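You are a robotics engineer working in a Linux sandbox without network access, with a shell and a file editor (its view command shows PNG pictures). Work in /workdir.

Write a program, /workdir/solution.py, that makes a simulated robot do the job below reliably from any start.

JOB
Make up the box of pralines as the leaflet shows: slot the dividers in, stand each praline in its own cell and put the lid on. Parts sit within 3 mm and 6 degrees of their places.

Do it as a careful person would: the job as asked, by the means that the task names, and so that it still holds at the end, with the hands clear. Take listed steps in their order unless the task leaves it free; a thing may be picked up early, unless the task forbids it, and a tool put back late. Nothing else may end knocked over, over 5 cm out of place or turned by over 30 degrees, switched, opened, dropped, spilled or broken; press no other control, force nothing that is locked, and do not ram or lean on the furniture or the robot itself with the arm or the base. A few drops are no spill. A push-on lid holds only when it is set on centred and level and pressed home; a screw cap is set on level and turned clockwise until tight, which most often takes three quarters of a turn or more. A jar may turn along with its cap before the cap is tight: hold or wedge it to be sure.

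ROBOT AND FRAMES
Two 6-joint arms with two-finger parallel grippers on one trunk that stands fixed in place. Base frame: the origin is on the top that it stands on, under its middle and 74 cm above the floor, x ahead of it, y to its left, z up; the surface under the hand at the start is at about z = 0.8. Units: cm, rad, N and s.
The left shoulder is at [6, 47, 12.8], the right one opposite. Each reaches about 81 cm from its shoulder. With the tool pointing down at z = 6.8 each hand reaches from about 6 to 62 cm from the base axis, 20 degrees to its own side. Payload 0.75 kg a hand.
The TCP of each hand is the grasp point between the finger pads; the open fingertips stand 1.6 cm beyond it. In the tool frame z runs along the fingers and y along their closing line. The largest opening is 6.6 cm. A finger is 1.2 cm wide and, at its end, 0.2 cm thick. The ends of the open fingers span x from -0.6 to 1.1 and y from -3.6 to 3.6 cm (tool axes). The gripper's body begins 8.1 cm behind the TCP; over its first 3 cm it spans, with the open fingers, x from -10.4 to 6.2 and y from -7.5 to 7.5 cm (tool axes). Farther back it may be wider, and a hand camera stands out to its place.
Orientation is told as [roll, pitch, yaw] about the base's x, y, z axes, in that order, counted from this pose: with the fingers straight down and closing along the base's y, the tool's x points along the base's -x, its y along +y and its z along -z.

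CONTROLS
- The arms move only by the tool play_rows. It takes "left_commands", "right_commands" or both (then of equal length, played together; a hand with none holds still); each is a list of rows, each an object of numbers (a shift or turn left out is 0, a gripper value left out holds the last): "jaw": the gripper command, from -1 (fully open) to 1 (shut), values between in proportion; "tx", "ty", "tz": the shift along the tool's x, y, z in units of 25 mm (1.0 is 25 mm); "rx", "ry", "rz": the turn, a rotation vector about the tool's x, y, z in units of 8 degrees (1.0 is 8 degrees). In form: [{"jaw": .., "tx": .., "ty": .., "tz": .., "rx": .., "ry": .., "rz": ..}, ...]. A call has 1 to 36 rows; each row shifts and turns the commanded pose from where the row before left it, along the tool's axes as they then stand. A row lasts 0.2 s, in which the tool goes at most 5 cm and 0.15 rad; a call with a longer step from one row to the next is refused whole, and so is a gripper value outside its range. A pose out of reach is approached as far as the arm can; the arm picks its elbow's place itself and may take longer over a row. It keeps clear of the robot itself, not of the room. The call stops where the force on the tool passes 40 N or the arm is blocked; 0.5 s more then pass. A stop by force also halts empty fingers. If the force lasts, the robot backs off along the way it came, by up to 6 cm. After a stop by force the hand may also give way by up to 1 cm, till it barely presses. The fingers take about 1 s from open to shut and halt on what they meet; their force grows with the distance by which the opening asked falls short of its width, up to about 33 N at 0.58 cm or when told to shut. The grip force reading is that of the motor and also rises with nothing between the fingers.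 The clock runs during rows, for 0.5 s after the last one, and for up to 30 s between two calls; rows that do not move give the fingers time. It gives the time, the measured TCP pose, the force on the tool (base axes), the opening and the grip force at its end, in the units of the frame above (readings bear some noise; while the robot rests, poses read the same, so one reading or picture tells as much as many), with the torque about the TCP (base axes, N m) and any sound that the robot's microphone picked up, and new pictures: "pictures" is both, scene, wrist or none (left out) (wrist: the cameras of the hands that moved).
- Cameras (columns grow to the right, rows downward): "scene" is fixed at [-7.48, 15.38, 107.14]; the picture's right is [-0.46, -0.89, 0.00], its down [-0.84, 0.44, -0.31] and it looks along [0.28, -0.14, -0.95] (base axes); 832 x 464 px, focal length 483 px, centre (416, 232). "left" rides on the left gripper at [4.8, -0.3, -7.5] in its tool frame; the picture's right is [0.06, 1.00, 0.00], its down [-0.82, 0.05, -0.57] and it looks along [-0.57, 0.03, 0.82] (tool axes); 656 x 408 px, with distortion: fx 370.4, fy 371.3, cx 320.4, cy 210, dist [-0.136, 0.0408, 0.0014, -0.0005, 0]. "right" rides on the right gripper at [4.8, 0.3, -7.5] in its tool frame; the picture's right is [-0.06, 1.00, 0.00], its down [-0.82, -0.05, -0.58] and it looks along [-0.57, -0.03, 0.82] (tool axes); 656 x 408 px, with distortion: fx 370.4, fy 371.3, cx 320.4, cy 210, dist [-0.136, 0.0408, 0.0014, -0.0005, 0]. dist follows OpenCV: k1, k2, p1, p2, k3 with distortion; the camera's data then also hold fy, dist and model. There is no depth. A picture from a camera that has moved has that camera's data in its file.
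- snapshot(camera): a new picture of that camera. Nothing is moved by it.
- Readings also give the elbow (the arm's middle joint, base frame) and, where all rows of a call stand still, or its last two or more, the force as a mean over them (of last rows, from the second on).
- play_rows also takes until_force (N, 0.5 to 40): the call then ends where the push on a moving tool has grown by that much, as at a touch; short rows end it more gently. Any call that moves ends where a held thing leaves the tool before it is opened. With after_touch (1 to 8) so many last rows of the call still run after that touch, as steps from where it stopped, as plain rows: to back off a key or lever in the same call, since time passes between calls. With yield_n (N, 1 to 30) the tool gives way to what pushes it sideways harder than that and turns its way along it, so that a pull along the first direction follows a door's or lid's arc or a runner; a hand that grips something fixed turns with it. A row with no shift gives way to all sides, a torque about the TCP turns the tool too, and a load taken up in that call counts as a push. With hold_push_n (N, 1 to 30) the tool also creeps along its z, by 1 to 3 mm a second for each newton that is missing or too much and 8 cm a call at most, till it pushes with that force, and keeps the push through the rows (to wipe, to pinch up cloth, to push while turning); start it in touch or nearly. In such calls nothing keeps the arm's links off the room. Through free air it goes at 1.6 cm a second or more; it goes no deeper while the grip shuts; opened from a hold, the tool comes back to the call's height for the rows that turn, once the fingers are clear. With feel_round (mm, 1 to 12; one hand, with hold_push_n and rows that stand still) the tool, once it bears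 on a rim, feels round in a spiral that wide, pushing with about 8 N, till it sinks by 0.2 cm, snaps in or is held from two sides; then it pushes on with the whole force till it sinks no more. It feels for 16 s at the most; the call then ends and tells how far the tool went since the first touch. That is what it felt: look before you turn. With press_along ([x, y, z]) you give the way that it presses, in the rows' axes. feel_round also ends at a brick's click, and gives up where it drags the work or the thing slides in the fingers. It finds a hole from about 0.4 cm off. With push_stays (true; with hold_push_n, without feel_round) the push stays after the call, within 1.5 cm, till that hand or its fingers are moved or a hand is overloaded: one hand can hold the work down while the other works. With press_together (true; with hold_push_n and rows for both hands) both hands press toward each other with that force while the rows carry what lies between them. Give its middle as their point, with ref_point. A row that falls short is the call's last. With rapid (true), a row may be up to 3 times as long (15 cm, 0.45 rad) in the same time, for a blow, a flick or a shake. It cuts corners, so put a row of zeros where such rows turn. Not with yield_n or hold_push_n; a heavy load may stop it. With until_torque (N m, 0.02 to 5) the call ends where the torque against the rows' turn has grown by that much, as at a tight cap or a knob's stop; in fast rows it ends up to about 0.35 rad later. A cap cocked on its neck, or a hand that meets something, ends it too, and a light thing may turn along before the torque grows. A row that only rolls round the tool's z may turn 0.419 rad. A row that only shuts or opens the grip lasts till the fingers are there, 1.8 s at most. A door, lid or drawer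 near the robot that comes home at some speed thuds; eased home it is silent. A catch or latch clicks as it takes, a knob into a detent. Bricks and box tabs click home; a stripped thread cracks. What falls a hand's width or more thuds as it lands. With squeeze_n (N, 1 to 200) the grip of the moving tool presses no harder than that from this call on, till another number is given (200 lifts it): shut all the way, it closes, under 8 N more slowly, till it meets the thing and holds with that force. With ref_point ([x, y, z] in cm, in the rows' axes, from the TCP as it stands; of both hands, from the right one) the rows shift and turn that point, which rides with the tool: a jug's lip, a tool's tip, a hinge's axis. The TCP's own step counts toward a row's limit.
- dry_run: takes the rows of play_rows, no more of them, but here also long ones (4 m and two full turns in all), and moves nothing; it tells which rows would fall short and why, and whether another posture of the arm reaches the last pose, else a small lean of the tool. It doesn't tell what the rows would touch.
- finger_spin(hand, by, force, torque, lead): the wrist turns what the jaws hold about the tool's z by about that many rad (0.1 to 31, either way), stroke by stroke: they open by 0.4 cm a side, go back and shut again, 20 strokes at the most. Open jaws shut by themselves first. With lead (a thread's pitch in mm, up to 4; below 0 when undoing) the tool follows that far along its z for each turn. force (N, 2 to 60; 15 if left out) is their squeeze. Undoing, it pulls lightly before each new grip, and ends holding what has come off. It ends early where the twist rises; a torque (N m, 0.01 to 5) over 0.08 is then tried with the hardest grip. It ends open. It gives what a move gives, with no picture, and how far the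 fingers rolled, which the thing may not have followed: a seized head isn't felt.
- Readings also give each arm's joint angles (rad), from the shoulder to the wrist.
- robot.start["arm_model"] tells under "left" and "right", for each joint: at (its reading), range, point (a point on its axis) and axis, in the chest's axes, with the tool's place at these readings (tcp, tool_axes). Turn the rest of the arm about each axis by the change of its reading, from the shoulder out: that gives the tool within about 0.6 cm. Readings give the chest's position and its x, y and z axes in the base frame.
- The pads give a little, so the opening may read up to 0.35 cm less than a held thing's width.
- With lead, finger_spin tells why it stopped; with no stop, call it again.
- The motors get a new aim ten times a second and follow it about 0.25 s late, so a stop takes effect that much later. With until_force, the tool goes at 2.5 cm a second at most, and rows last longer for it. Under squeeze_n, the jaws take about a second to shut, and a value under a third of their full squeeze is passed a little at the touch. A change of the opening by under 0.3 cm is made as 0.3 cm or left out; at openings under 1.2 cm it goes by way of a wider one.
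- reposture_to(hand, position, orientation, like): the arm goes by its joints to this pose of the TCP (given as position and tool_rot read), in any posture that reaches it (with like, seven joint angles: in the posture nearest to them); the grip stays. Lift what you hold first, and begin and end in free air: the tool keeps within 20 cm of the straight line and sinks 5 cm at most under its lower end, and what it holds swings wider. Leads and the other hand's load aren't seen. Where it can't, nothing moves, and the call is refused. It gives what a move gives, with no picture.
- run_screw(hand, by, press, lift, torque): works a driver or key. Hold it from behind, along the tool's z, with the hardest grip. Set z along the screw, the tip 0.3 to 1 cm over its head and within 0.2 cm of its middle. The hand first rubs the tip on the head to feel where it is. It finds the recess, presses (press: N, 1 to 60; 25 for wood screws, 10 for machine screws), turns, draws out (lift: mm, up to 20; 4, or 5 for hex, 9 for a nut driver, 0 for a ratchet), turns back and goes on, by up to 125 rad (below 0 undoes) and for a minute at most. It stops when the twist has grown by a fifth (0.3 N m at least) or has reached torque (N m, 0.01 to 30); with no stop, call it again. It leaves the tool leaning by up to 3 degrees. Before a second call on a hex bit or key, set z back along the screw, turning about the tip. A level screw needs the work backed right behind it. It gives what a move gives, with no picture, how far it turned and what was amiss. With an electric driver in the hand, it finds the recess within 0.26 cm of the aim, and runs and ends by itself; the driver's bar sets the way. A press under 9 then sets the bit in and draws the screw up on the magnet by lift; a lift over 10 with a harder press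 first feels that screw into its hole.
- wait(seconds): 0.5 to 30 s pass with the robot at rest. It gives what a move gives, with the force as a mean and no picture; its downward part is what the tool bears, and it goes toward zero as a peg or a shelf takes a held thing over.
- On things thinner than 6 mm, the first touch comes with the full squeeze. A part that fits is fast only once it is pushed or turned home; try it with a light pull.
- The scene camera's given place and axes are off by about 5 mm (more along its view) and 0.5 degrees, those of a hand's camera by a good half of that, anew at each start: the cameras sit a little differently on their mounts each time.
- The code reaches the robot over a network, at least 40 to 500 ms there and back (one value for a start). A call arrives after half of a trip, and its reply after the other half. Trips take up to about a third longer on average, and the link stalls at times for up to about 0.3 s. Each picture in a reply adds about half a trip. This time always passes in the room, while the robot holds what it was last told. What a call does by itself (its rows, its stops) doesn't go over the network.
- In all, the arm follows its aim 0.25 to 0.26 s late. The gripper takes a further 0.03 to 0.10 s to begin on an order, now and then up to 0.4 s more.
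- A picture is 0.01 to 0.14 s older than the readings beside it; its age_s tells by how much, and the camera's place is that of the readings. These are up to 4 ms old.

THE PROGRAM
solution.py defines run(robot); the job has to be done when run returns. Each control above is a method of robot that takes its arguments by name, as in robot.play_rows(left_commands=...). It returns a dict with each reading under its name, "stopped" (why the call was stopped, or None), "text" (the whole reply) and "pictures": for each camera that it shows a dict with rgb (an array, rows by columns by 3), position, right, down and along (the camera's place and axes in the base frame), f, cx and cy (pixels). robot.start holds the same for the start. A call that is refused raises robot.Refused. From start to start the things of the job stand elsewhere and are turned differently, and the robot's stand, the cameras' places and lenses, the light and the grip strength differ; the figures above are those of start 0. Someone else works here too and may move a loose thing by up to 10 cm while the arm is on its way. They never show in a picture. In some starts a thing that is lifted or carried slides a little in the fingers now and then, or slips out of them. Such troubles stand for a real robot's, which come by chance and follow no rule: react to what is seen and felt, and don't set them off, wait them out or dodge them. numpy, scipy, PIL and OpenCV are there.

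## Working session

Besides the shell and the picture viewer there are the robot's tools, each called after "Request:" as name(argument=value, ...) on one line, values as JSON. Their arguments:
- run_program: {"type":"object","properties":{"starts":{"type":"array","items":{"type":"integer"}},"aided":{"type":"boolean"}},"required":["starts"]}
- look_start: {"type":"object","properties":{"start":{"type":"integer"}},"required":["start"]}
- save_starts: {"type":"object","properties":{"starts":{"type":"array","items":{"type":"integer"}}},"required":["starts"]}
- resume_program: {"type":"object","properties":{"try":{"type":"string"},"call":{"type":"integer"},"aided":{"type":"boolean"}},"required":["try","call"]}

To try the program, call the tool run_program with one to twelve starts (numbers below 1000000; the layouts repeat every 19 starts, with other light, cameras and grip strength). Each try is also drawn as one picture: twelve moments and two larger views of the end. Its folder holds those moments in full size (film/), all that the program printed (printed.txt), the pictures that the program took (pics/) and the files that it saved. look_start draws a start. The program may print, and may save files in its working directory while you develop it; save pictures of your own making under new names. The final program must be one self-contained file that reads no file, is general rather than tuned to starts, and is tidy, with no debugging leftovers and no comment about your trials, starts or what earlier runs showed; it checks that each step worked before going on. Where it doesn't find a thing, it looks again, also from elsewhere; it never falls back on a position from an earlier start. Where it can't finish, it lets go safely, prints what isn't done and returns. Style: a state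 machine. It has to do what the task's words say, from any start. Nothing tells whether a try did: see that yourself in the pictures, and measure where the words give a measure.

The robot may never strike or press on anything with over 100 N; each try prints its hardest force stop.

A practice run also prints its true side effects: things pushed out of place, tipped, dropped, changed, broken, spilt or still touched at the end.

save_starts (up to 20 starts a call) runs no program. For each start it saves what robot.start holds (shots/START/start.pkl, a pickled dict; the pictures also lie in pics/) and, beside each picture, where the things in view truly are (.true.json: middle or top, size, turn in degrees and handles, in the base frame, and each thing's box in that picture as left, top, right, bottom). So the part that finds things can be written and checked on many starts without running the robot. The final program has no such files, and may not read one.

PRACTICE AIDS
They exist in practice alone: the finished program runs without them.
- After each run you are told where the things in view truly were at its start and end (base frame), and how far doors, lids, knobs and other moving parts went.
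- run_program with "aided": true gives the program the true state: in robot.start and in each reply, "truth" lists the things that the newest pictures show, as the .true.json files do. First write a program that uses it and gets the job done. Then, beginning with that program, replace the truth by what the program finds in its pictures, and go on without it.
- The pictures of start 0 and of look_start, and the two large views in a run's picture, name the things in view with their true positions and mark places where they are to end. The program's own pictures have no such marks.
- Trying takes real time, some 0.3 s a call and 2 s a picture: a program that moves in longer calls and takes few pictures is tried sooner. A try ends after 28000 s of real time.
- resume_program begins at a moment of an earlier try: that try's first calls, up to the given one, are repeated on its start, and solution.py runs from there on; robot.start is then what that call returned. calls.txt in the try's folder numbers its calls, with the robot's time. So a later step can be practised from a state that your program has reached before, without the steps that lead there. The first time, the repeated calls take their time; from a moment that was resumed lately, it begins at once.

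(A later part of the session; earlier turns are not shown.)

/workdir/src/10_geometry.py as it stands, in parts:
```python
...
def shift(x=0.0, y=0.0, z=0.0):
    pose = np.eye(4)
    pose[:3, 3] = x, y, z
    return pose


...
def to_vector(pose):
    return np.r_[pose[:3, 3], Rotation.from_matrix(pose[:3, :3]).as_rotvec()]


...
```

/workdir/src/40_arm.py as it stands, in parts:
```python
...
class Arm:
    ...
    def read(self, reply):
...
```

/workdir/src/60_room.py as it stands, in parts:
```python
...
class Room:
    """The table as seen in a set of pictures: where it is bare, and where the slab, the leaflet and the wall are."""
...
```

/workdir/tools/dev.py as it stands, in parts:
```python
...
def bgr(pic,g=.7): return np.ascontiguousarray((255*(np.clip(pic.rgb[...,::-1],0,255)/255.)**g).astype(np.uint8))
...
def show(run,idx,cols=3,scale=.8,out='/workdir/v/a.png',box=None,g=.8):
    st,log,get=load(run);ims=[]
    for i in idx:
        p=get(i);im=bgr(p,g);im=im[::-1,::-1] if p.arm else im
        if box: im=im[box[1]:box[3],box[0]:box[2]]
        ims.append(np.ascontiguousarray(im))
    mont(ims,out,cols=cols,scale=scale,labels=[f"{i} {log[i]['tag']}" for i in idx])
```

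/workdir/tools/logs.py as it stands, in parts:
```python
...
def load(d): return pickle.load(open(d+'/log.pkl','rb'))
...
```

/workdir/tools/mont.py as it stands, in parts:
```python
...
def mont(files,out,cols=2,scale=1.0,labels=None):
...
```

Request:
run_program(starts=[136,144,151,139,134,140], aided=true)

```text
start 136: the program ran to its end; ended at 1462 s after 637 calls; force stops 0; side effects: none; picture: runs/022_start136/film.png
truly, at the start (base frame, cm): long divider middle [20.9, 36.0, 1.7], turned -90.0 degrees; long divider middle [23.7, 36.0, 1.7], turned -90.0 degrees; short divider middle [26.5, 36.0, 1.7], turned -90.0 degrees; short divider middle [29.3, 36.0, 1.7], turned -90.0 degrees; short divider middle [32.1, 36.0, 1.7], turned -90.0 degrees; dark praline middle [18.4, -32.8, 1.2], turned 53.0 degrees; dark praline middle [25.8, -16.4, 2.6], turned 127.0 degrees; dark praline middle [12.0, -15.6, 1.2], turned 64.0 degrees; dark praline middle [49.0, -9.1, 1.2], turned 111.0 degrees; cherry praline middle [47.6, -2.4, 1.3], turned 109.0 degrees; cherry praline middle [32.1, -3.9, 1.3], turned -52.0 degrees; cherry praline middle [42.5, -7.6, 1.5], turned -132.0 degrees; cherry praline middle [31.0, -26.0, 2.7], turned -56.0 degrees; pistachio praline middle [41.6, 14.6, 1.2], turned -95.0 degrees; pistachio praline middle [18.5, -27.1, 1.2], turned -56.0 degrees; layered praline middle [18.9, 2.7, 1.2], turned -28.0 degrees
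truly, at the end (base frame, cm): long divider middle [32.9, 9.9, 2.1], turned -90.0 degrees; long divider middle [29.0, 9.9, 2.1], turned -90.0 degrees; short divider middle [30.9, 6.0, 2.1], turned 0.0 degrees; short divider middle [30.9, 10.0, 2.1], turned 0.0 degrees; short divider middle [31.0, 13.9, 2.1], turned 0.0 degrees; dark praline middle [34.9, 4.0, 2.4], turned 50.0 degrees; dark praline middle [26.9, 15.9, 2.4], turned -150.0 degrees; dark praline middle [31.0, 11.9, 2.4], turned 93.0 degrees; dark praline middle [31.1, 8.0, 2.4], turned 149.0 degrees; cherry praline middle [30.9, 3.9, 2.5], turned 114.0 degrees; cherry praline middle [35.1, 15.9, 2.5], turned -8.0 degrees; cherry praline middle [30.9, 16.0, 2.5], turned -16.0 degrees; cherry praline middle [26.8, 3.9, 2.5], turned -57.0 degrees; pistachio praline middle [27.1, 12.0, 2.4], turned -124.0 degrees; pistachio praline middle [35.0, 8.0, 2.4], turned -37.0 degrees; layered praline middle [35.0, 11.9, 2.4], turned 0.0 degrees

start 144: the program ran to its end; ended at 2358 s after 902 calls; force stops 0; side effects: none; picture: runs/022_start144/film.png
truly, at the start (base frame, cm): long divider middle [20.9, 36.0, 1.7], turned -90.0 degrees; long divider middle [23.7, 36.0, 1.7], turned -90.0 degrees; short divider middle [26.5, 36.0, 1.7], turned -90.0 degrees; short divider middle [29.3, 36.0, 1.7], turned -90.0 degrees; short divider middle [32.1, 36.0, 1.7], turned -90.0 degrees; dark praline middle [43.1, 6.2, 1.2], turned -36.0 degrees; dark praline middle [29.1, -10.0, 2.6], turned -3.0 degrees; dark praline middle [13.9, -23.1, 1.2], turned -167.0 degrees; dark praline middle [30.2, -23.2, 2.6], turned 36.0 degrees; cherry praline middle [49.7, 3.9, 1.3], turned 18.0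 degrees; cherry praline middle [47.0, -21.4, 1.4], turned -18.0 degrees; cherry praline middle [45.9, -32.3, 1.3], turned -178.0 degrees; pistachio praline middle [42.1, 21.9, 1.2], turned -12.0 degrees; pistachio praline middle [37.9, -2.4, 1.2], turned 14.0 degrees; layered praline middle [47.1, -11.3, 1.2], turned -17.0 degrees; layered praline middle [15.3, -29.1, 1.2], turned -14.0 degrees
truly, at the end (base frame, cm): long divider middle [32.9, 10.1, 2.1], turned -90.0 degrees; long divider middle [29.0, 10.1, 2.1], turned -90.0 degrees; short divider middle [31.0, 6.1, 2.1], turned 0.0 degrees; short divider middle [31.0, 10.1, 2.1], turned 0.0 degrees; short divider middle [30.9, 14.1, 2.1], turned 0.0 degrees; dark praline middle [34.3, 8.2, 2.5], turned -107.0 degrees; dark praline middle [27.0, 16.0, 2.4], turned 30.0 degrees; dark praline middle [35.0, 4.2, 2.4], turned 172.0 degrees; dark praline middle [30.7, 8.5, 2.6], turned 112.0 degrees; cherry praline middle [49.7, 3.9, 1.3], turned 18.0 degrees; cherry praline middle [31.5, -36.2, 1.3], turned -45.0 degrees; cherry praline middle [47.0, -21.4, 1.4], turned -18.0 degrees; cherry praline middle [45.9, -32.3, 1.3], turned -178.0 degrees; pistachio praline middle [42.1, 21.9, 1.2], turned -12.0 degrees; pistachio praline middle [37.9, -2.4, 1.2], turned 14.0 degrees; layered praline middle [47.1, -11.3, 1.2], turned -17.0 degrees

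start 151: the program ran to its end; ended at 1818 s after 801 calls; force stops 0; side effects: none; picture: runs/022_start151/film.png
truly, at the start (base frame, cm): long divider middle [20.9, 36.0, 1.7], turned -90.0 degrees; long divider middle [23.7, 36.0, 1.7], turned -90.0 degrees; short divider middle [26.5, 36.0, 1.7], turned -90.0 degrees; short divider middle [29.3, 36.0, 1.7], turned -90.0 degrees; short divider middle [32.1, 36.0, 1.7], turned -90.0 degrees; dark praline middle [44.5, -15.1, 1.2], turned 1.0 degrees; dark praline middle [47.5, -15.6, 1.2], turned -23.0 degrees; dark praline middle [42.8, -0.9, 1.2], turned 5.0 degrees; cherry praline middle [47.2, -25.0, 1.3], turned -51.0 degrees; cherry praline middle [44.3, -34.7, 1.3], turned 86.0 degrees; cherry praline middle [17.0, -4.4, 1.3], turned 168.0 degrees; cherry praline middle [19.7, 4.5, 1.3], turned -172.0 degrees; pistachio praline middle [17.5, 18.2, 1.2], turned 170.0 degrees; layered praline middle [29.9, -24.7, 2.6], turned 162.0 degrees; layered praline middle [36.1, -14.0, 2.6], turned 18.0 degrees; clear box lid middle [51.6, 45.1, 2.7], turned -31.0 degrees
truly, at the end (base frame, cm): long divider middle [33.0, 9.9, 2.1], turned -90.0 degrees; long divider middle [29.0, 9.9, 2.1], turned -90.0 degrees; short divider middle [31.0, 5.9, 2.1], turned 0.0 degrees; short divider middle [31.0, 9.9, 2.1], turned 0.0 degrees; short divider middle [31.0, 14.0, 2.1], turned 0.0 degrees; dark praline middle [27.1, 15.7, 2.4], turned 91.0 degrees; dark praline middle [31.0, 7.9, 2.4], turned 120.0 degrees; dark praline middle [30.3, 11.4, 2.6], turned -81.0 degrees; dark praline middle [35.0, 3.9, 2.4], turned 23.0 degrees; cherry praline middle [47.2, -25.0, 1.3], turned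 -51.0 degrees; cherry praline middle [44.3, -34.7, 1.3], turned 86.0 degrees; cherry praline middle [17.0, -4.4, 1.3], turned 168.0 degrees; cherry praline middle [19.7, 4.5, 1.3], turned -172.0 degrees; pistachio praline middle [17.5, 18.2, 1.2], turned 170.0 degrees; layered praline middle [29.9, -24.7, 2.6], turned 162.0 degrees; layered praline middle [36.1, -14.0, 2.6], turned 18.0 degrees

start 139: the program ran to its end; ended at 2239 s after 849 calls; force stops 0; side effects: none; picture: runs/022_start139/film.png
truly, at the start (base frame, cm): long divider middle [10.9, 26.0, 1.7], turned -90.0 degrees; long divider middle [13.7, 26.0, 1.7], turned -90.0 degrees; short divider middle [16.5, 26.0, 1.7], turned -90.0 degrees; short divider middle [19.3, 26.0, 1.7], turned -90.0 degrees; short divider middle [22.1, 26.0, 1.7], turned -90.0 degrees; dark praline middle [35.9, 2.3, 1.2], turned -173.0 degrees; dark praline middle [2.4, -22.4, 1.2], turned 40.0 degrees; dark praline middle [7.4, -10.9, 1.2], turned -153.0 degrees; dark praline middle [17.4, -15.1, 1.4], turned 0.0 degrees; cherry praline middle [24.3, -47.8, 1.3], turned 55.0 degrees; cherry praline middle [32.4, -40.7, 1.3], turned -16.0 degrees; cherry praline middle [39.3, -21.3, 1.3], turned 105.0 degrees; cherry praline middle [25.4, -28.9, 2.7], turned 44.0 degrees; pistachio praline middle [30.3, -13.8, 1.2], turned 119.0 degrees; pistachio praline middle [33.3, -25.8, 1.4], turned 90.0 degrees; layered praline middle [17.9, -31.1, 2.6], turned 165.0 degrees
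truly, at the end (base frame, cm): long divider middle [23.1, -0.1, 2.1], turned -90.0 degrees; long divider middle [19.1, -0.1, 2.1], turned -90.0 degrees; short divider middle [21.1, -4.0, 2.1], turned 0.0 degrees; short divider middle [21.1, -0.1, 2.1], turned 0.0 degrees; short divider middle [21.1, 3.9, 2.1], turned 0.0 degrees; dark praline middle [17.1, 5.8, 2.4], turned -156.0 degrees; dark praline middle [21.2, -2.1, 2.4], turned -19.0 degrees; dark praline middle [25.2, -6.1, 2.4], turned -151.0 degrees; dark praline middle [21.7, 1.3, 2.6], turned 46.0 degrees; cherry praline middle [24.3, -47.8, 1.3], turned 55.0 degrees; cherry praline middle [32.4, -40.7, 1.3], turned -16.0 degrees; cherry praline middle [39.3, -21.3, 1.3], turned 105.0 degrees; cherry praline middle [25.4, -28.9, 2.7], turned 44.0 degrees; pistachio praline middle [30.3, -13.8, 1.2], turned 119.0 degrees; pistachio praline middle [33.3, -25.8, 1.4], turned 90.0 degrees; layered praline middle [17.9, -31.1, 2.6], turned 165.0 degrees

start 134: the program ran to its end; ended at 1712 s after 715 calls; force stops 0; side effects: none; picture: runs/022_start134/film.png
truly, at the start (base frame, cm): long divider middle [10.9, 26.0, 1.7], turned -90.0 degrees; long divider middle [13.7, 26.0, 1.7], turned -90.0 degrees; short divider middle [16.5, 26.0, 1.7], turned -90.0 degrees; short divider middle [19.3, 26.0, 1.7], turned -90.0 degrees; short divider middle [22.1, 26.0, 1.7], turned -90.0 degrees; dark praline middle [36.3, -1.3, 1.2], turned -9.0 degrees; dark praline middle [6.1, -9.8, 1.2], turned 120.0 degrees; dark praline middle [24.8, -22.0, 2.6], turned 162.0 degrees; dark praline middle [35.2, -40.3, 1.2], turned -82.0 degrees; cherry praline middle [17.0, -34.1,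 2.7], turned -167.0 degrees; cherry praline middle [39.0, -7.0, 1.3], turned -176.0 degrees; cherry praline middle [9.2, -28.2, 1.3], turned -84.0 degrees; cherry praline middle [33.6, -17.7, 1.3], turned 120.0 degrees; pistachio praline middle [39.1, -23.4, 1.2], turned 131.0 degrees; pistachio praline middle [6.8, -16.7, 1.2], turned 10.0 degrees; layered praline middle [1.8, -23.1, 1.2], turned -84.0 degrees
truly, at the end (base frame, cm): long divider middle [23.0, -0.1, 2.1], turned -90.0 degrees; long divider middle [18.9, -0.1, 2.1], turned -90.0 degrees; short divider middle [21.0, -4.1, 2.1], turned 0.0 degrees; short divider middle [21.0, -0.1, 2.1], turned 0.0 degrees; short divider middle [20.9, 3.9, 2.1], turned 0.0 degrees; dark praline middle [21.1, 1.8, 2.4], turned 1.0 degrees; dark praline middle [17.0, 5.9, 2.4], turned 156.0 degrees; dark praline middle [25.1, -6.0, 2.4], turned 154.0 degrees; dark praline middle [20.9, -2.1, 2.4], turned -58.0 degrees; cherry praline middle [24.9, 6.0, 2.5], turned -175.0 degrees; cherry praline middle [20.9, 5.8, 2.5], turned -133.0 degrees; cherry praline middle [21.0, -6.2, 2.5], turned -38.0 degrees; cherry praline middle [17.0, -6.1, 2.5], turned 151.0 degrees; pistachio praline middle [25.0, -2.0, 2.4], turned 152.0 degrees; pistachio praline middle [16.9, 1.8, 2.4], turned 67.0 degrees; layered praline middle [25.0, 1.9, 2.4], turned -90.0 degrees

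start 140: the program ran to its end; ended at 3483 s after 1295 calls; force stops 0; side effects: none; picture: runs/022_start140/film.png
truly, at the start (base frame, cm): long divider middle [20.9, 36.0, 1.7], turned -90.0 degrees; long divider middle [23.7, 36.0, 1.7], turned -90.0 degrees; short divider middle [26.5, 36.0, 1.7], turned -90.0 degrees; short divider middle [29.3, 36.0, 1.7], turned -90.0 degrees; short divider middle [32.1, 36.0, 1.7], turned -90.0 degrees; dark praline middle [42.6, -7.5, 1.7], turned 79.0 degrees; dark praline middle [28.8, -15.9, 2.6], turned 122.0 degrees; dark praline middle [18.7, -15.2, 1.2], turned 120.0 degrees; dark praline middle [48.1, -9.1, 1.2], turned 143.0 degrees; cherry praline middle [49.4, -17.0, 1.3], turned 123.0 degrees; cherry praline middle [44.6, -27.0, 1.3], turned -25.0 degrees; cherry praline middle [21.6, -9.6, 2.7], turned -12.0 degrees; cherry praline middle [36.9, -23.0, 2.7], turned 177.0 degrees; pistachio praline middle [43.3, -1.9, 1.2], turned 38.0 degrees; pistachio praline middle [36.9, -15.4, 2.6], turned -105.0 degrees; layered praline middle [42.3, 8.5, 1.2], turned -166.0 degrees
truly, at the end (base frame, cm): long divider middle [33.0, 10.0, 2.1], turned -90.0 degrees; long divider middle [28.9, 10.0, 2.1], turned -90.0 degrees; short divider middle [30.9, 6.0, 2.1], turned 0.0 degrees; short divider middle [30.9, 10.0, 2.1], turned 0.0 degrees; short divider middle [30.9, 14.0, 2.1], turned 0.0 degrees; dark praline middle [26.9, 16.0, 2.4], turned -167.0 degrees; dark praline middle [35.1, 4.0, 2.4], turned 118.0 degrees; dark praline middle [31.1, 8.0, 2.4], turned 151.0 degrees; dark praline middle [31.1, 12.1, 2.4], turned 150.0 degrees; cherry praline middle [34.9, 16.0,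 2.5], turned 150.0 degrees; cherry praline middle [31.0, 15.9, 2.5], turned -143.0 degrees; cherry praline middle [27.0, 4.1, 2.5], turned -31.0 degrees; cherry praline middle [30.8, 3.9, 2.5], turned 179.0 degrees; pistachio praline middle [27.1, 11.9, 2.4], turned 38.0 degrees; pistachio praline middle [35.1, 8.1, 2.4], turned -103.0 degrees; layered praline middle [26.9, 7.9, 2.4], turned 91.0 degrees
```

```bash
cd /workdir; for s in 136 144 151 139 134 140; do echo "== $s"; grep -E "TEST DROP|Setback|Not done|made up" runs/022_start$s/printed.txt | grep -v divider | uniq -c | cut -c1-110 | head -24; done
```

```text
== 136
      1 The box is made up.
== 144
      1   TEST DROP dark praline 1.0 [32.15  8.43  8.01]
      1 Setback: the dark praline slipped out of the fingers
      1 Setback: the dark praline is not where it was
      1   TEST DROP dark praline 0.58 [36.75  9.13  8.05]
      1 Setback: the dark praline slipped out of the fingers
     23 Setback: no dark praline is in sight
      1 Not done: pralines not in their cells: 10; lid not on: 1
== 151
      1   TEST DROP dark praline 1.0 [31.44 12.03  8.02]
      1 Setback: the dark praline slipped out of the fingers
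      1 Setback: the dark praline is not where it was
      1 Setback: no dark praline is in sight
      1 Setback: the dark praline is not where it was
      2 Setback: no dark praline is in sight
      1 Setback: the dark praline is not where it was
      2 Setback: no dark praline is in sight
      1 Setback: the dark praline is not where it was
      6 Setback: no dark praline is in sight
      1 Setback: the dark praline is not where it was
      4 Setback: no dark praline is in sight
      1 Setback: the dark praline is not where it was
      2 Setback: no dark praline is in sight
      1 Not done: pralines not in their cells: 9; lid not on: 1
== 139
      1   TEST DROP dark praline 1.0 [20.35  2.35  7.87]
      1 Setback: the dark praline slipped out of the fingers
      1 Setback: the dark praline is not where it was
      1 Setback: no dark praline is in sight
      1 Setback: the dark praline is not where it was
      3 Setback: no dark praline is in sight
      1 Setback: the dark praline is not where it was
     15 Setback: no dark praline is in sight
      1 Not done: pralines not in their cells: 9; lid not on: 1
== 134
      1 Setback: the dark praline is not where it was
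      1   TEST DROP lid 1.0 [21.19 -1.62 11.02]
      1 Setback: the lid slipped out of the fingers
      1 The box is made up.
== 140
      1 Setback: the box was not found
      1   TEST DROP cherry praline 0.5 [23.72  6.84  7.96]
      1 Setback: the cherry praline slipped out of the fingers
      1   TEST DROP cherry praline 1.0 [34.53 15.59  7.93]
      1 Setback: the cherry praline slipped out of the fingers
      1 Setback: the cherry praline is not where it was
      3 Setback: no cherry praline is in sight
      2 Setback: the lid is not where it was
      2 Setback: no lid is in sight
      2 Setback: the lid is not where it was
      2 Setback: no lid is in sight
      1 Setback: the lid is not where it was
      1 Setback: no lid is in sight
      2 Setback: the lid is not where it was
      1 Setback: no lid is in sight
      1 Setback: the lid is not where it was
      1 Setback: no lid is in sight
      1 Setback: the lid is not where it was
      2 Setback: no lid is in sight
      1 Setback: the lid is not where it was
      2 Setback: no lid is in sight
      1 Setback: the lid is not where it was
      2 Setback: no lid is in sight
      1 Not done: lid not on: 1
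```

```bash
cd /workdir && for s in 151 139 144; do echo "== $s"; grep -A400 "TEST DROP" runs/022_start$s/printed.txt | grep -v "locate\|approach" | sed 's/array//g; s/  */ /g' | cut -c1-220 | head -19; done
```

```text
== 151
 TEST DROP dark praline 1.0 [31.44 12.03 8.02]
Setback: the dark praline slipped out of the fingers
STATE survey 319 666.4
things [('li', 50, ([52., 45.])), ('la', 33, ([ 36., -14.])), ('la', 24, ([ 31., -25.])), ('pi', 21, ([18., 18.])), ('pi', 16, ([ 15., -31.])), ('la', 15, ([ 38., -13.])), ('ch', 14, ([17., -5.])), ('ch', 12, ([20., 5.])
STATE choose 344 720.4
STATE check_box 344 720.4
 confirm 106 [('la', 2.3, ([29.75, 2.62, 4.2 ]), 0), ('la', 2.4, ([23.56, 8.18, 2.22]), 0), ('da', 2.2, ([30.29, 12.98, 2.47]), 52)]
 AUDIT dark praline (4.0, -6.0) 106 3.91 [-0.36 -0.81 1.35 0. 0. 0. ] [3.91 5.09 3.94]
 AUDIT dark praline (0.0, -2.0) 106 4.09 [-0.44 -0.77 1.55 0. 0. 0. ] [4.09 5.12 4.8 ]
 AUDIT dark praline (-4.0, 6.0) 106 2.78 [ 0.68 -3.25 1.46 0. 0. 0. ] [2.78 3.78 5.83]
STATE choose 351 744.8
STATE check_cell 351 744.8
 CELL dark praline (-4.0, 6.0) 111 6.45 [ 0.42 -1.58 2.22 0. 0. 0. ] [6.45 7.68 2.61]
STATE choose 359 788.1
STATE inspect 359 788.1
 confirm 112 [('da', 0.4, ([33.14, 32.06, 0.71]), 26)]
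 expected [33.2 32.07 1.14]
Setback: the dark praline is not where it was
STATE choose 368 812.9
== 139
 TEST DROP dark praline 1.0 [20.35 2.35 7.87]
Setback: the dark praline slipped out of the fingers
STATE survey 355 819.3
things [('li', 56, ([37., 32.])), ('pi', 29, ([ 30., -14.])), ('la', 29, ([ 21., -21.])), ('la', 27, ([ 18., -31.])), ('pi', 17, ([ 33., -26.])), ('ch', 16, ([ 25., -29.])), ('ch', 13, ([ 39., -22.])), ('ch', 11, ([ 32.,
STATE choose 380 882.7
STATE check_box 380 882.7
 confirm 107 [('la', 2.3, ([19.34, -8.02, 5.07]), 0), ('la', 2.6, ([28.96, -1.66, 0.92]), 0), ('la', 0.5, ([13.16, -2.85, 3.29]), 0), ('da', 1.6, ([17.47, 0.45, 4.53]), 96), ('da', 1.9, ([24.1 , 4.71, 3.96]), 110), ('da'
 AUDIT dark praline (-4.0, 6.0) 107 5.32 [-0.52 -1.01 0.58 0. 0. 0. ] [5.32 6.25 3.29]
 AUDIT dark praline (4.0, -6.0) 107 5.85 [1.3 0.46 0.46 0. 0. 0. ] [5.85 6.8 3.28]
 AUDIT dark praline (0.0, -2.0) 107 6.14 [ 0.65 -0.21 -0.18 0. 0. 0. ] [6.14 6.74 2.47]
STATE choose 387 910.3
STATE inspect 387 910.3
 confirm 110 [('li', 0.7, ([20.8 , 0.26, 4.16]), 0), ('li', 1.2, ([25.88, 3.81, 3.99]), 15), ('li', 2.6, ([26.1 , -1.08, 4.36]), 0)]
 expected [21.24 1.12 2.67]
Setback: the dark praline is not where it was
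STATE choose 396 981.3
Setback: no dark praline is in sight
STATE survey 396 981.3
things [('li', 44, ([37., 32.])), ('la', 31, ([ 18., -31.])), ('pi', 28, ([ 30., -14.])), ('la', 22, ([ 21., -21.])), ('pi', 21, ([ 33., -26.])), ('ch', 14, ([ 25., -29.])), ('ch', 13, ([ 39., -22.])), ('ch', 13, ([ 32.,
== 144
 TEST DROP dark praline 1.0 [32.15 8.43 8.01]
Setback: the dark praline slipped out of the fingers
STATE survey 219 485.1
things [('la', 43, ([ 47., -10.])), ('pi', 23, ([38., -2.])), ('da', 21, ([ 29., -10.])), ('pi', 20, ([42., 22.])), ('ch', 14, ([50., 5.])), ('ch', 11, ([ 47., -31.])), ('ch', 11, ([ 33., -36.])), ('da', 11, ([42., 6.]))
STATE choose 244 547.4
STATE check_box 244 547.4
 confirm 80 [('da', 3.3, ([29.39, 14.39, 4.61]), 142), ('la', 0.3, ([39. , 10.27, 1.29]), 0), ('da', 1.9, ([34.37, 11.69, 3.84]), 115), ('la', 1.9, ([23.19, 8.23, 3.22]), 0)]
 AUDIT dark praline (4.0, -6.0) 80 5.08 [0.66 1.81 0.61 0. 0. 0. ] [5.08 5.45 2.57]
STATE choose 251 569.4
STATE inspect 251 569.4
 confirm 83 [('li', 1.0, ([25.21, 11.27, 4.15]), 19), ('li', 2.1, ([29.35, 14.64, 4.11]), 0), ('li', 2.2, ([32.61, 14.73, 4.19]), 0)]
 expected [29.39 14.39 4.61]
Setback: the dark praline is not where it was
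STATE choose 261 649.3
STATE inspect 261 649.3
 confirm 87 [('da', 8.1, ([29.12, -9.57, 2.28]), 0)]
 expected [29.22 -9.54 2.52]
 plan left 1.9 (-4.0, 6.0) [26.64 16.33 2.33] open 4.79 [0.04] [([-1.01, -8.94, -6.43]), ([ 1.92, -8.79, 12.34])]
STATE take 268 668.0
```

```bash
cd /workdir && cat > t70.py <<'EOF'
exec(open('/workdir/tools/pral.py').read())
ims=[];lab=[]
for run,idx in (('022_start151',(106,107,108)),('022_start139',(107,108,109)),('022_start139',(110,111,112)),('022_start144',(80,81,82))):
    st,log,get=load(run)
    for i in idx: ims.append(np.ascontiguousarray(bgr(get(i),.7)[::-1,::-1]));lab.append(f"{run[-3:]} {i}")
mont(ims,'v/a.png',cols=3,scale=.95,labels=lab)
EOF
python t70.py
```

```text
(no output)
```

View /workdir/v/a.png

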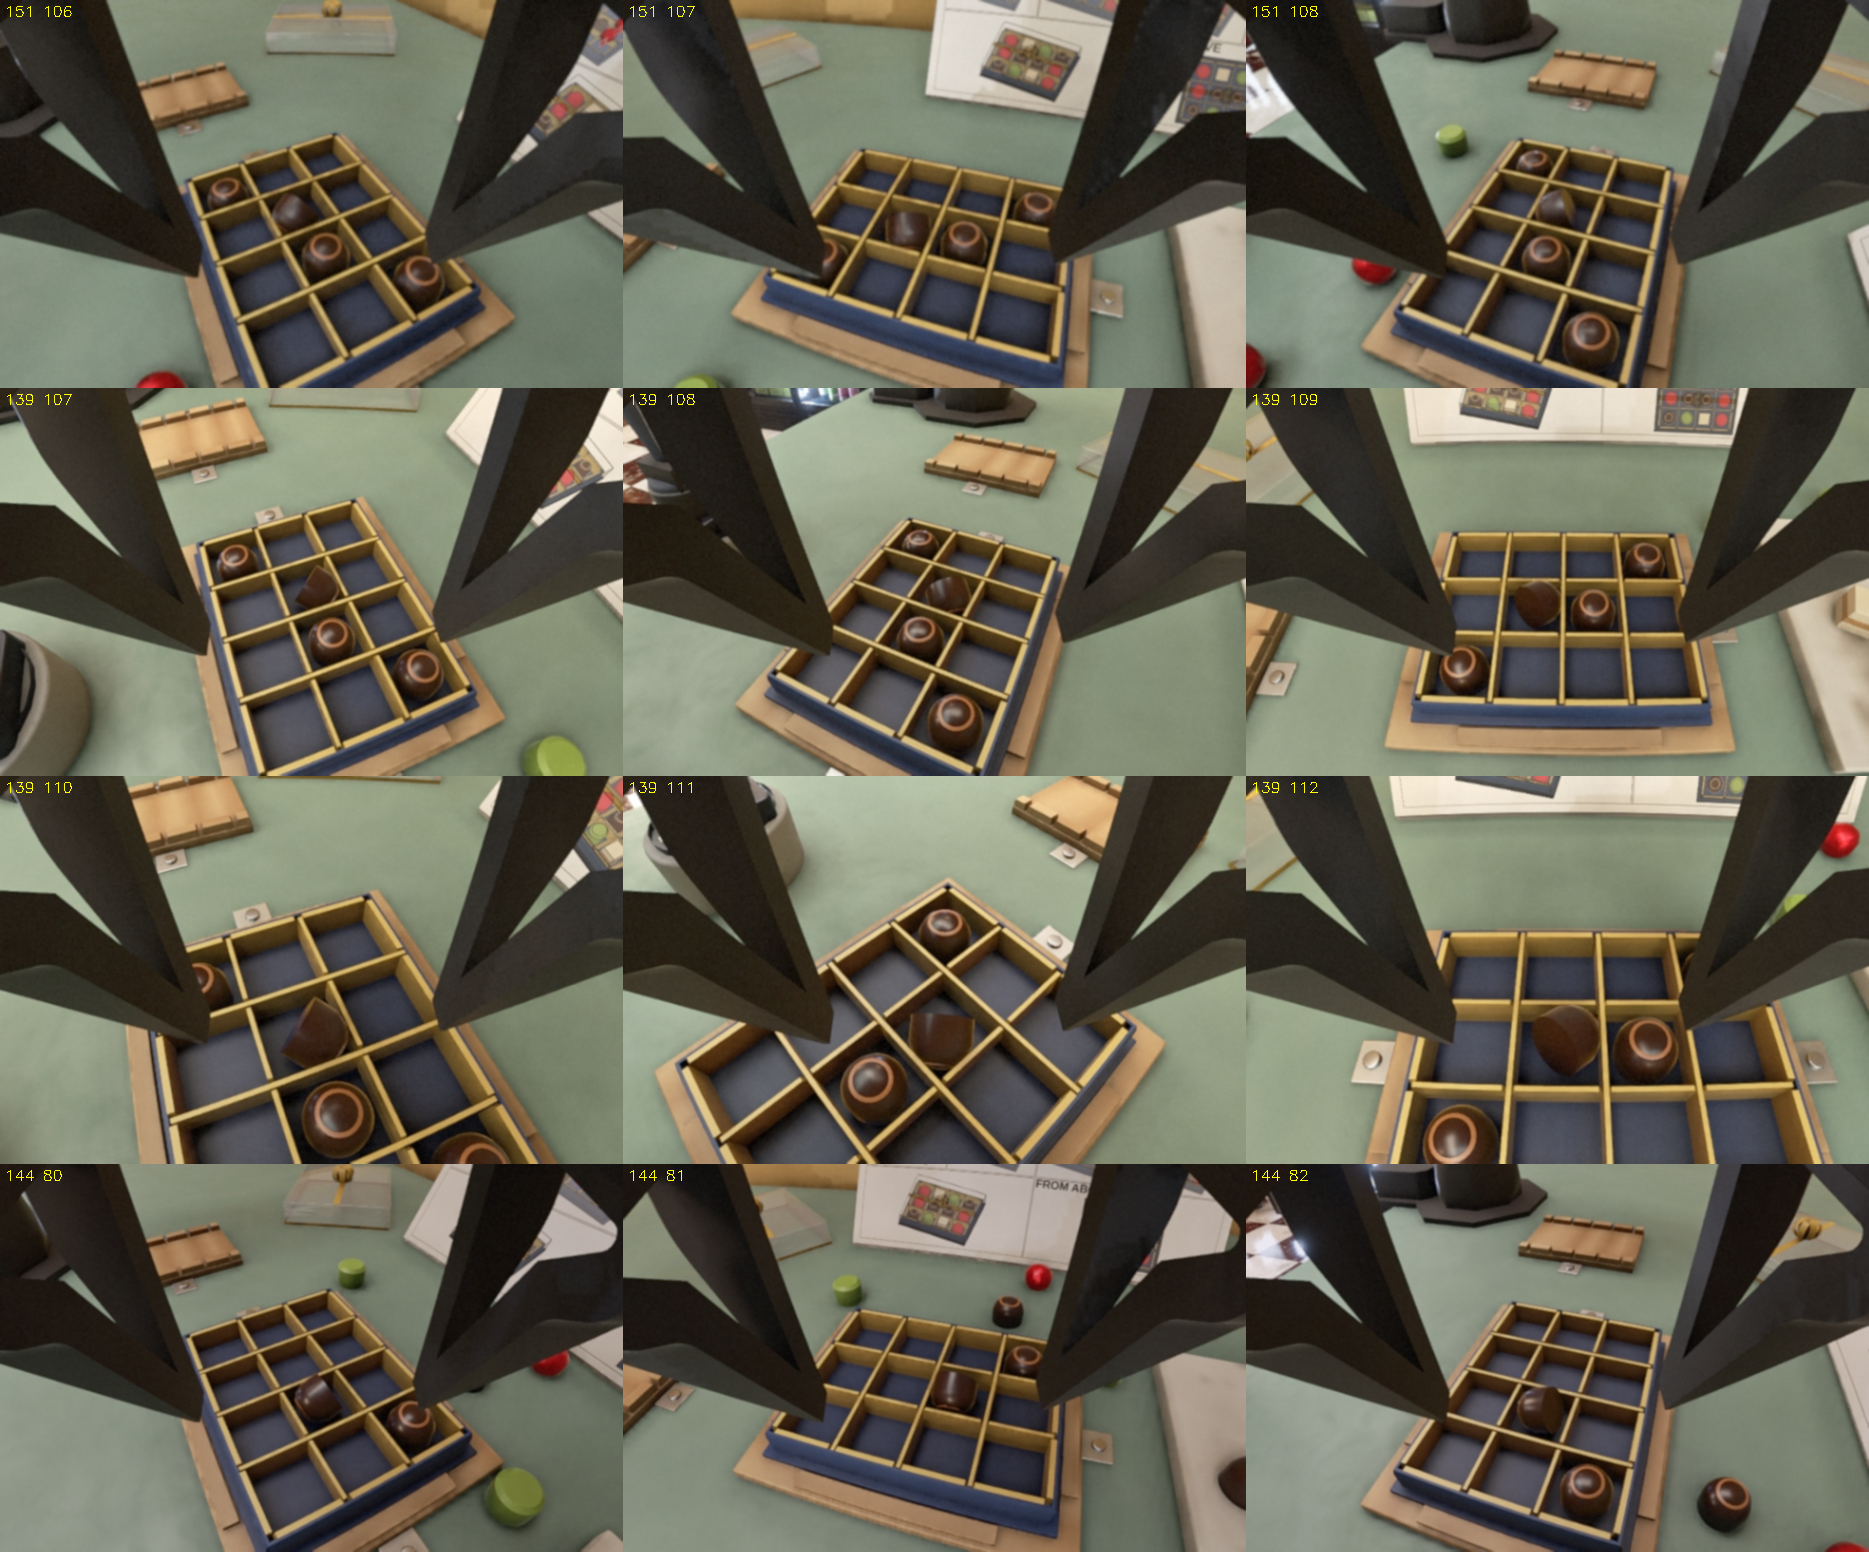

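```bash
cd /workdir && f=runs/022_start140/printed.txt; head -12 $f | cut -c1-150; grep -E "^things" $f | sed 's/array//g; s/  */ /g' | cut -c1-130 | head -9; grep -B3 "lid is not where" $f | sed 's/array//g; s/  */ /g' | grep confirm | cut -c1-200 | head; python - <<'EOF'
exec(open('/workdir/tools/pral.py').read())
st,log,get=load('022_start140')
print([t for l in log for t in l['truth'] or [] if 'lid' in t['name']][:1])
S=[i for i,l in enumerate(log) if l['tag']=='survey']
show('022_start140',[4,7,8]+S[2:5],cols=3,scale=.9)
EOF
```

```text
STATE set_up_cameras 0 0
STATE find_box 10 18.5
box right 7 0.56 108 [ 36.53 -17.23  -3.08  -2.64  -0.45  -2.81]
Setback: the box was not found
STATE find_box 15 25.7
box right 11 0.99 257 [ 4.95  1.59  0.39 -1.84 -0.44 -0.21]
STATE calibrate 20 31.5
box right 12 0.98 167 [-2.67 -1.61 -0.17  0.02  0.23  0.09]
box right 13 0.98 277 [-0.19 -0.16 -0.36  0.03 -0.12 -0.01]
box right 14 0.98 173 [-0.34 -1.22  0.24  0.08 -0.03 -0.08]
box left 15 0.95 233 [-17.93 -19.71   5.72  -3.19   1.31   0.94]
box left 16 0.96 282 [-0.45  0.71  0.12 -0.1  -0.03 -0.05]
things [('da', 52, ([ 29., -15.])), ('la', 51, ([43., 9.])), ('la', 50, ([23., -3.])), ('li', 48, ([46., 41.])), ('da', 38, ([ 19.
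things [('li', 52, ([46., 41.])), ('la', 49, ([43., 9.])), ('la', 49, ([23., -3.])), ('pi', 40, ([ 37., -15.])), ('pi', 29, ([44.,
things [('li', 51, ([46., 41.])), ('la', 44, ([43., 9.])), ('la', 44, ([23., -3.])), ('pi', 43, ([ 37., -15.])), ('pi', 30, ([44.,
things [('la', 50, ([43., 9.])), ('la', 49, ([23., -3.])), ('pi', 28, ([44., -1.])), ('pi', 18, ([ 39., -14.])), ('li', 4, ([35., 
things [('la', 50, ([23., -3.])), ('la', 41, ([42., 9.])), ('pi', 40, ([ 37., -15.])), ('pi', 27, ([44., -1.])), ('li', 4, ([33., 
things [('la', 47, ([22., -3.])), ('la', 45, ([43., 9.])), ('pi', 42, ([ 37., -15.])), ('pi', 29, ([44., -1.])), ('ch', 13, ([46.,
things [('la', 3, ([53., -2.]))]
things [('li', 10, ([32., -1.])), ('li', 7, ([28., -2.]))]
things [('la', 4, ([ 12., -47.]))]
 confirm 276 [('la', 2.4, ([24.1 , 19.46, 0.2 ]), 18), ('li', 2.9, ([32.52, 13.72, 5.35]), 0), ('li', 0.5, ([28.35, 16.44, 5.78]), 28)]
 confirm 280 [('li', 1.8, ([32.2 , 9.68, 5.87]), 0)]
 confirm 306 [('li', -3.9, ([32.21, -0.79, 4.47]), 9)]
 confirm 310 [('li', -2.4, ([28.43, -3.06, 5.02]), 12)]
 confirm 336 [('li', -2.6, ([29.53, -1.35, 4.3 ]), 24)]
 confirm 351 [('li', -3.8, ([28.79, -2.57, 4.42]), 0)]
 confirm 355 [('li', -3.3, ([31.74, -2.68, 5.05]), 18)]
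 confirm 370 [('la', 2.4, ([23.72, 19.97, 3.94]), 9), ('la', 2.7, ([28.15, 20. , 4.23]), 91), ('la', 1.7, ([23.61, 12.23, 2.2 ]), 100), ('li', 1.0, ([28.14, 15.28, 6.16]), 0)]
 confirm 385 [('li', -2.5, ([29.3 , -1.1 , 4.69]), 26)]
 confirm 411 [('li', -2.7, ([28.99, -1.07, 4.54]), 11)]
[{'name': 'clear box lid', 'centre': [46.1, 39.9, 2.7], 'size': [18.0, 14.0, 5.3], 'yaw': -98.0, 'tilt': 0, 'foot_top_z': [0.0, 5.3]}]
```

View /workdir/v/a.png

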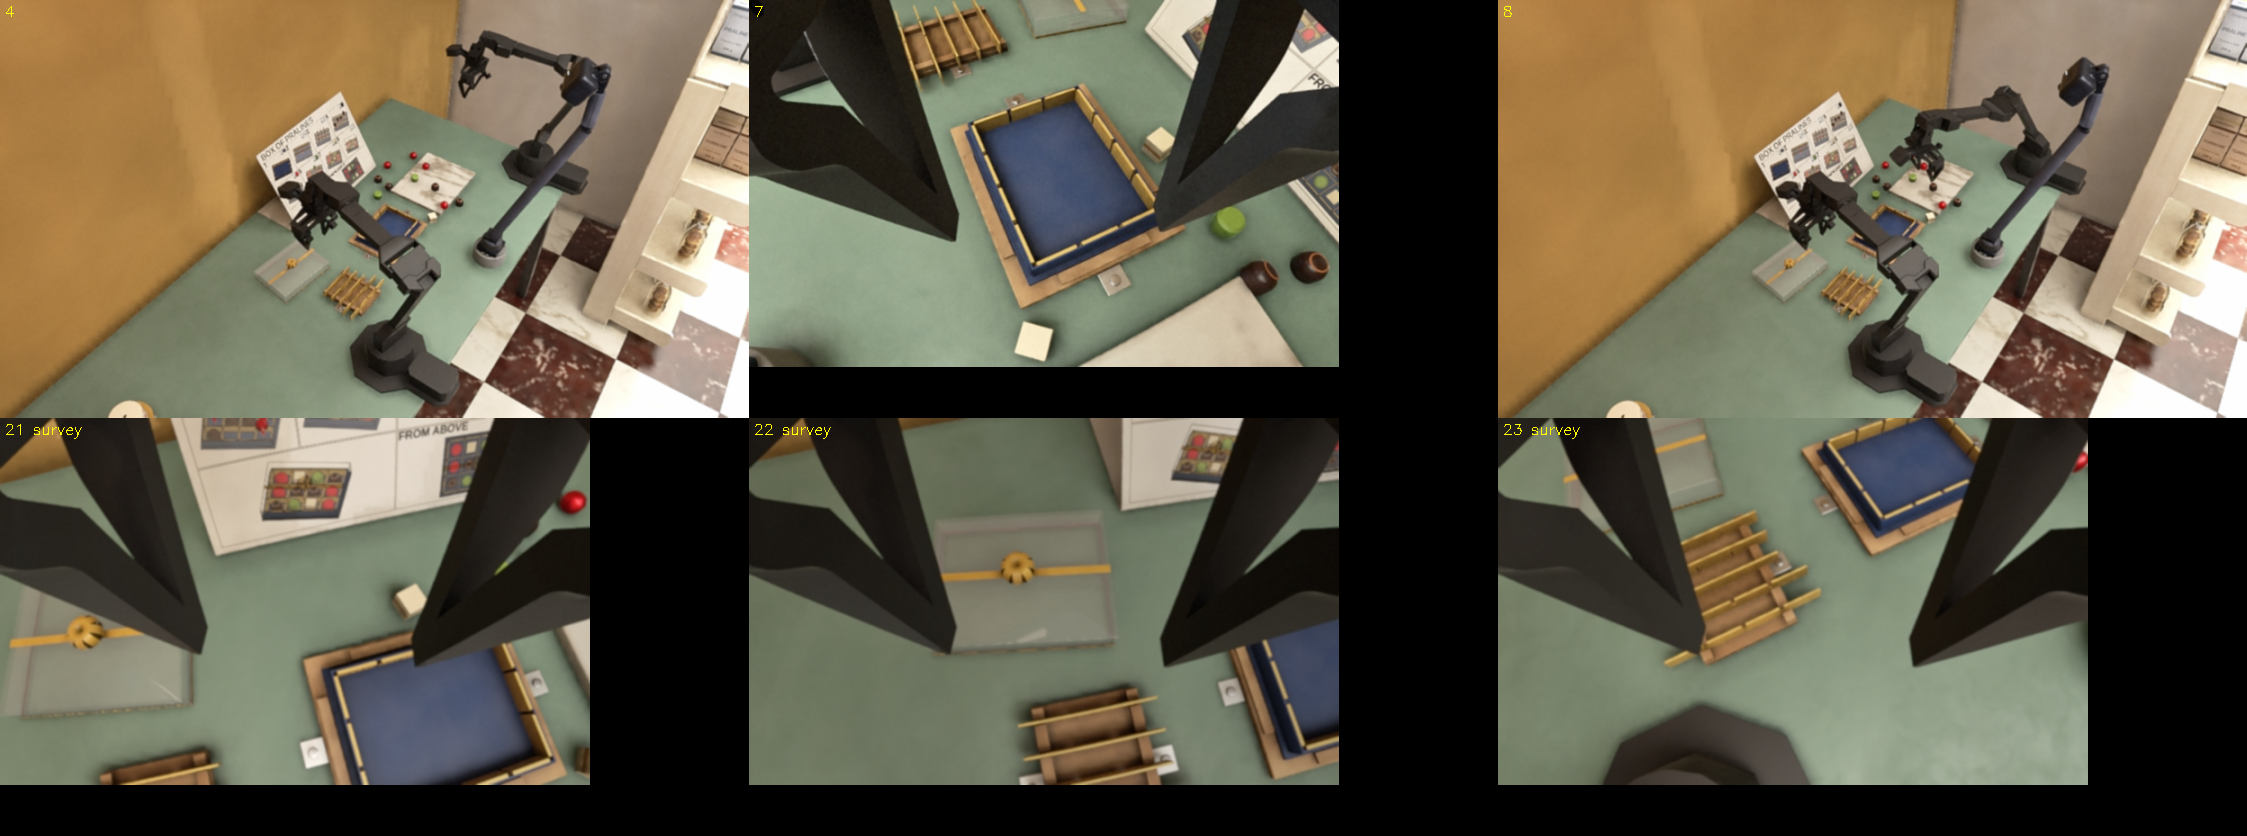

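```bash
cd /workdir && python - <<'EOF'
exec(open('/workdir/tools/pral.py').read())
st,log,get=load('022_start140')
last=None
for i,l in enumerate(log):
    for t in l['truth'] or []:
        if 'lid' in t['name'] and t['centre']!=last: last=t['centre'];print(i,l['tag'],t)
S=[i for i,l in enumerate(log) if l['tag']=='survey'];S=S[:11]+S[13:]
ims=[]
for k in (0,3,6):
    P=[get(i) for i in S[11*k:11*k+11]];R=Room(P,shift(31,10));print(k,to_vector(R.leaflet),R.far_end)
    b,kn,bu=R.debug;ims.append(cv2.resize((np.dstack([b,kn,bu])*255).astype(np.uint8)[::-1,::-1],(656,408)))
    ims+=[np.ascontiguousarray(bgr(p)[::-1,::-1]) for p in P[2:4]]
mont(ims,'v/a.png',cols=3,scale=.9)
EOF
```

```text
67 inspect dark praline {'name': 'clear box lid', 'centre': [46.1, 39.9, 2.7], 'size': [18.0, 14.0, 5.3], 'yaw': -98.0, 'tilt': 0, 'foot_top_z': [0.0, 5.3]}
175 check dark praline {'name': 'clear box lid', 'centre': [44.7, 52.4, 2.7], 'size': [18.0, 14.0, 5.3], 'yaw': -97.0, 'tilt': 0, 'foot_top_z': [0.0, 5.3]}
0 [52.9  6.   0.   0.   0.   0. ] 69.75
3 [52.9  8.   0.   0.   0.   0. ] 69.75
6 [52.9  8.   0.   0.   0.   0. ] 69.75
```

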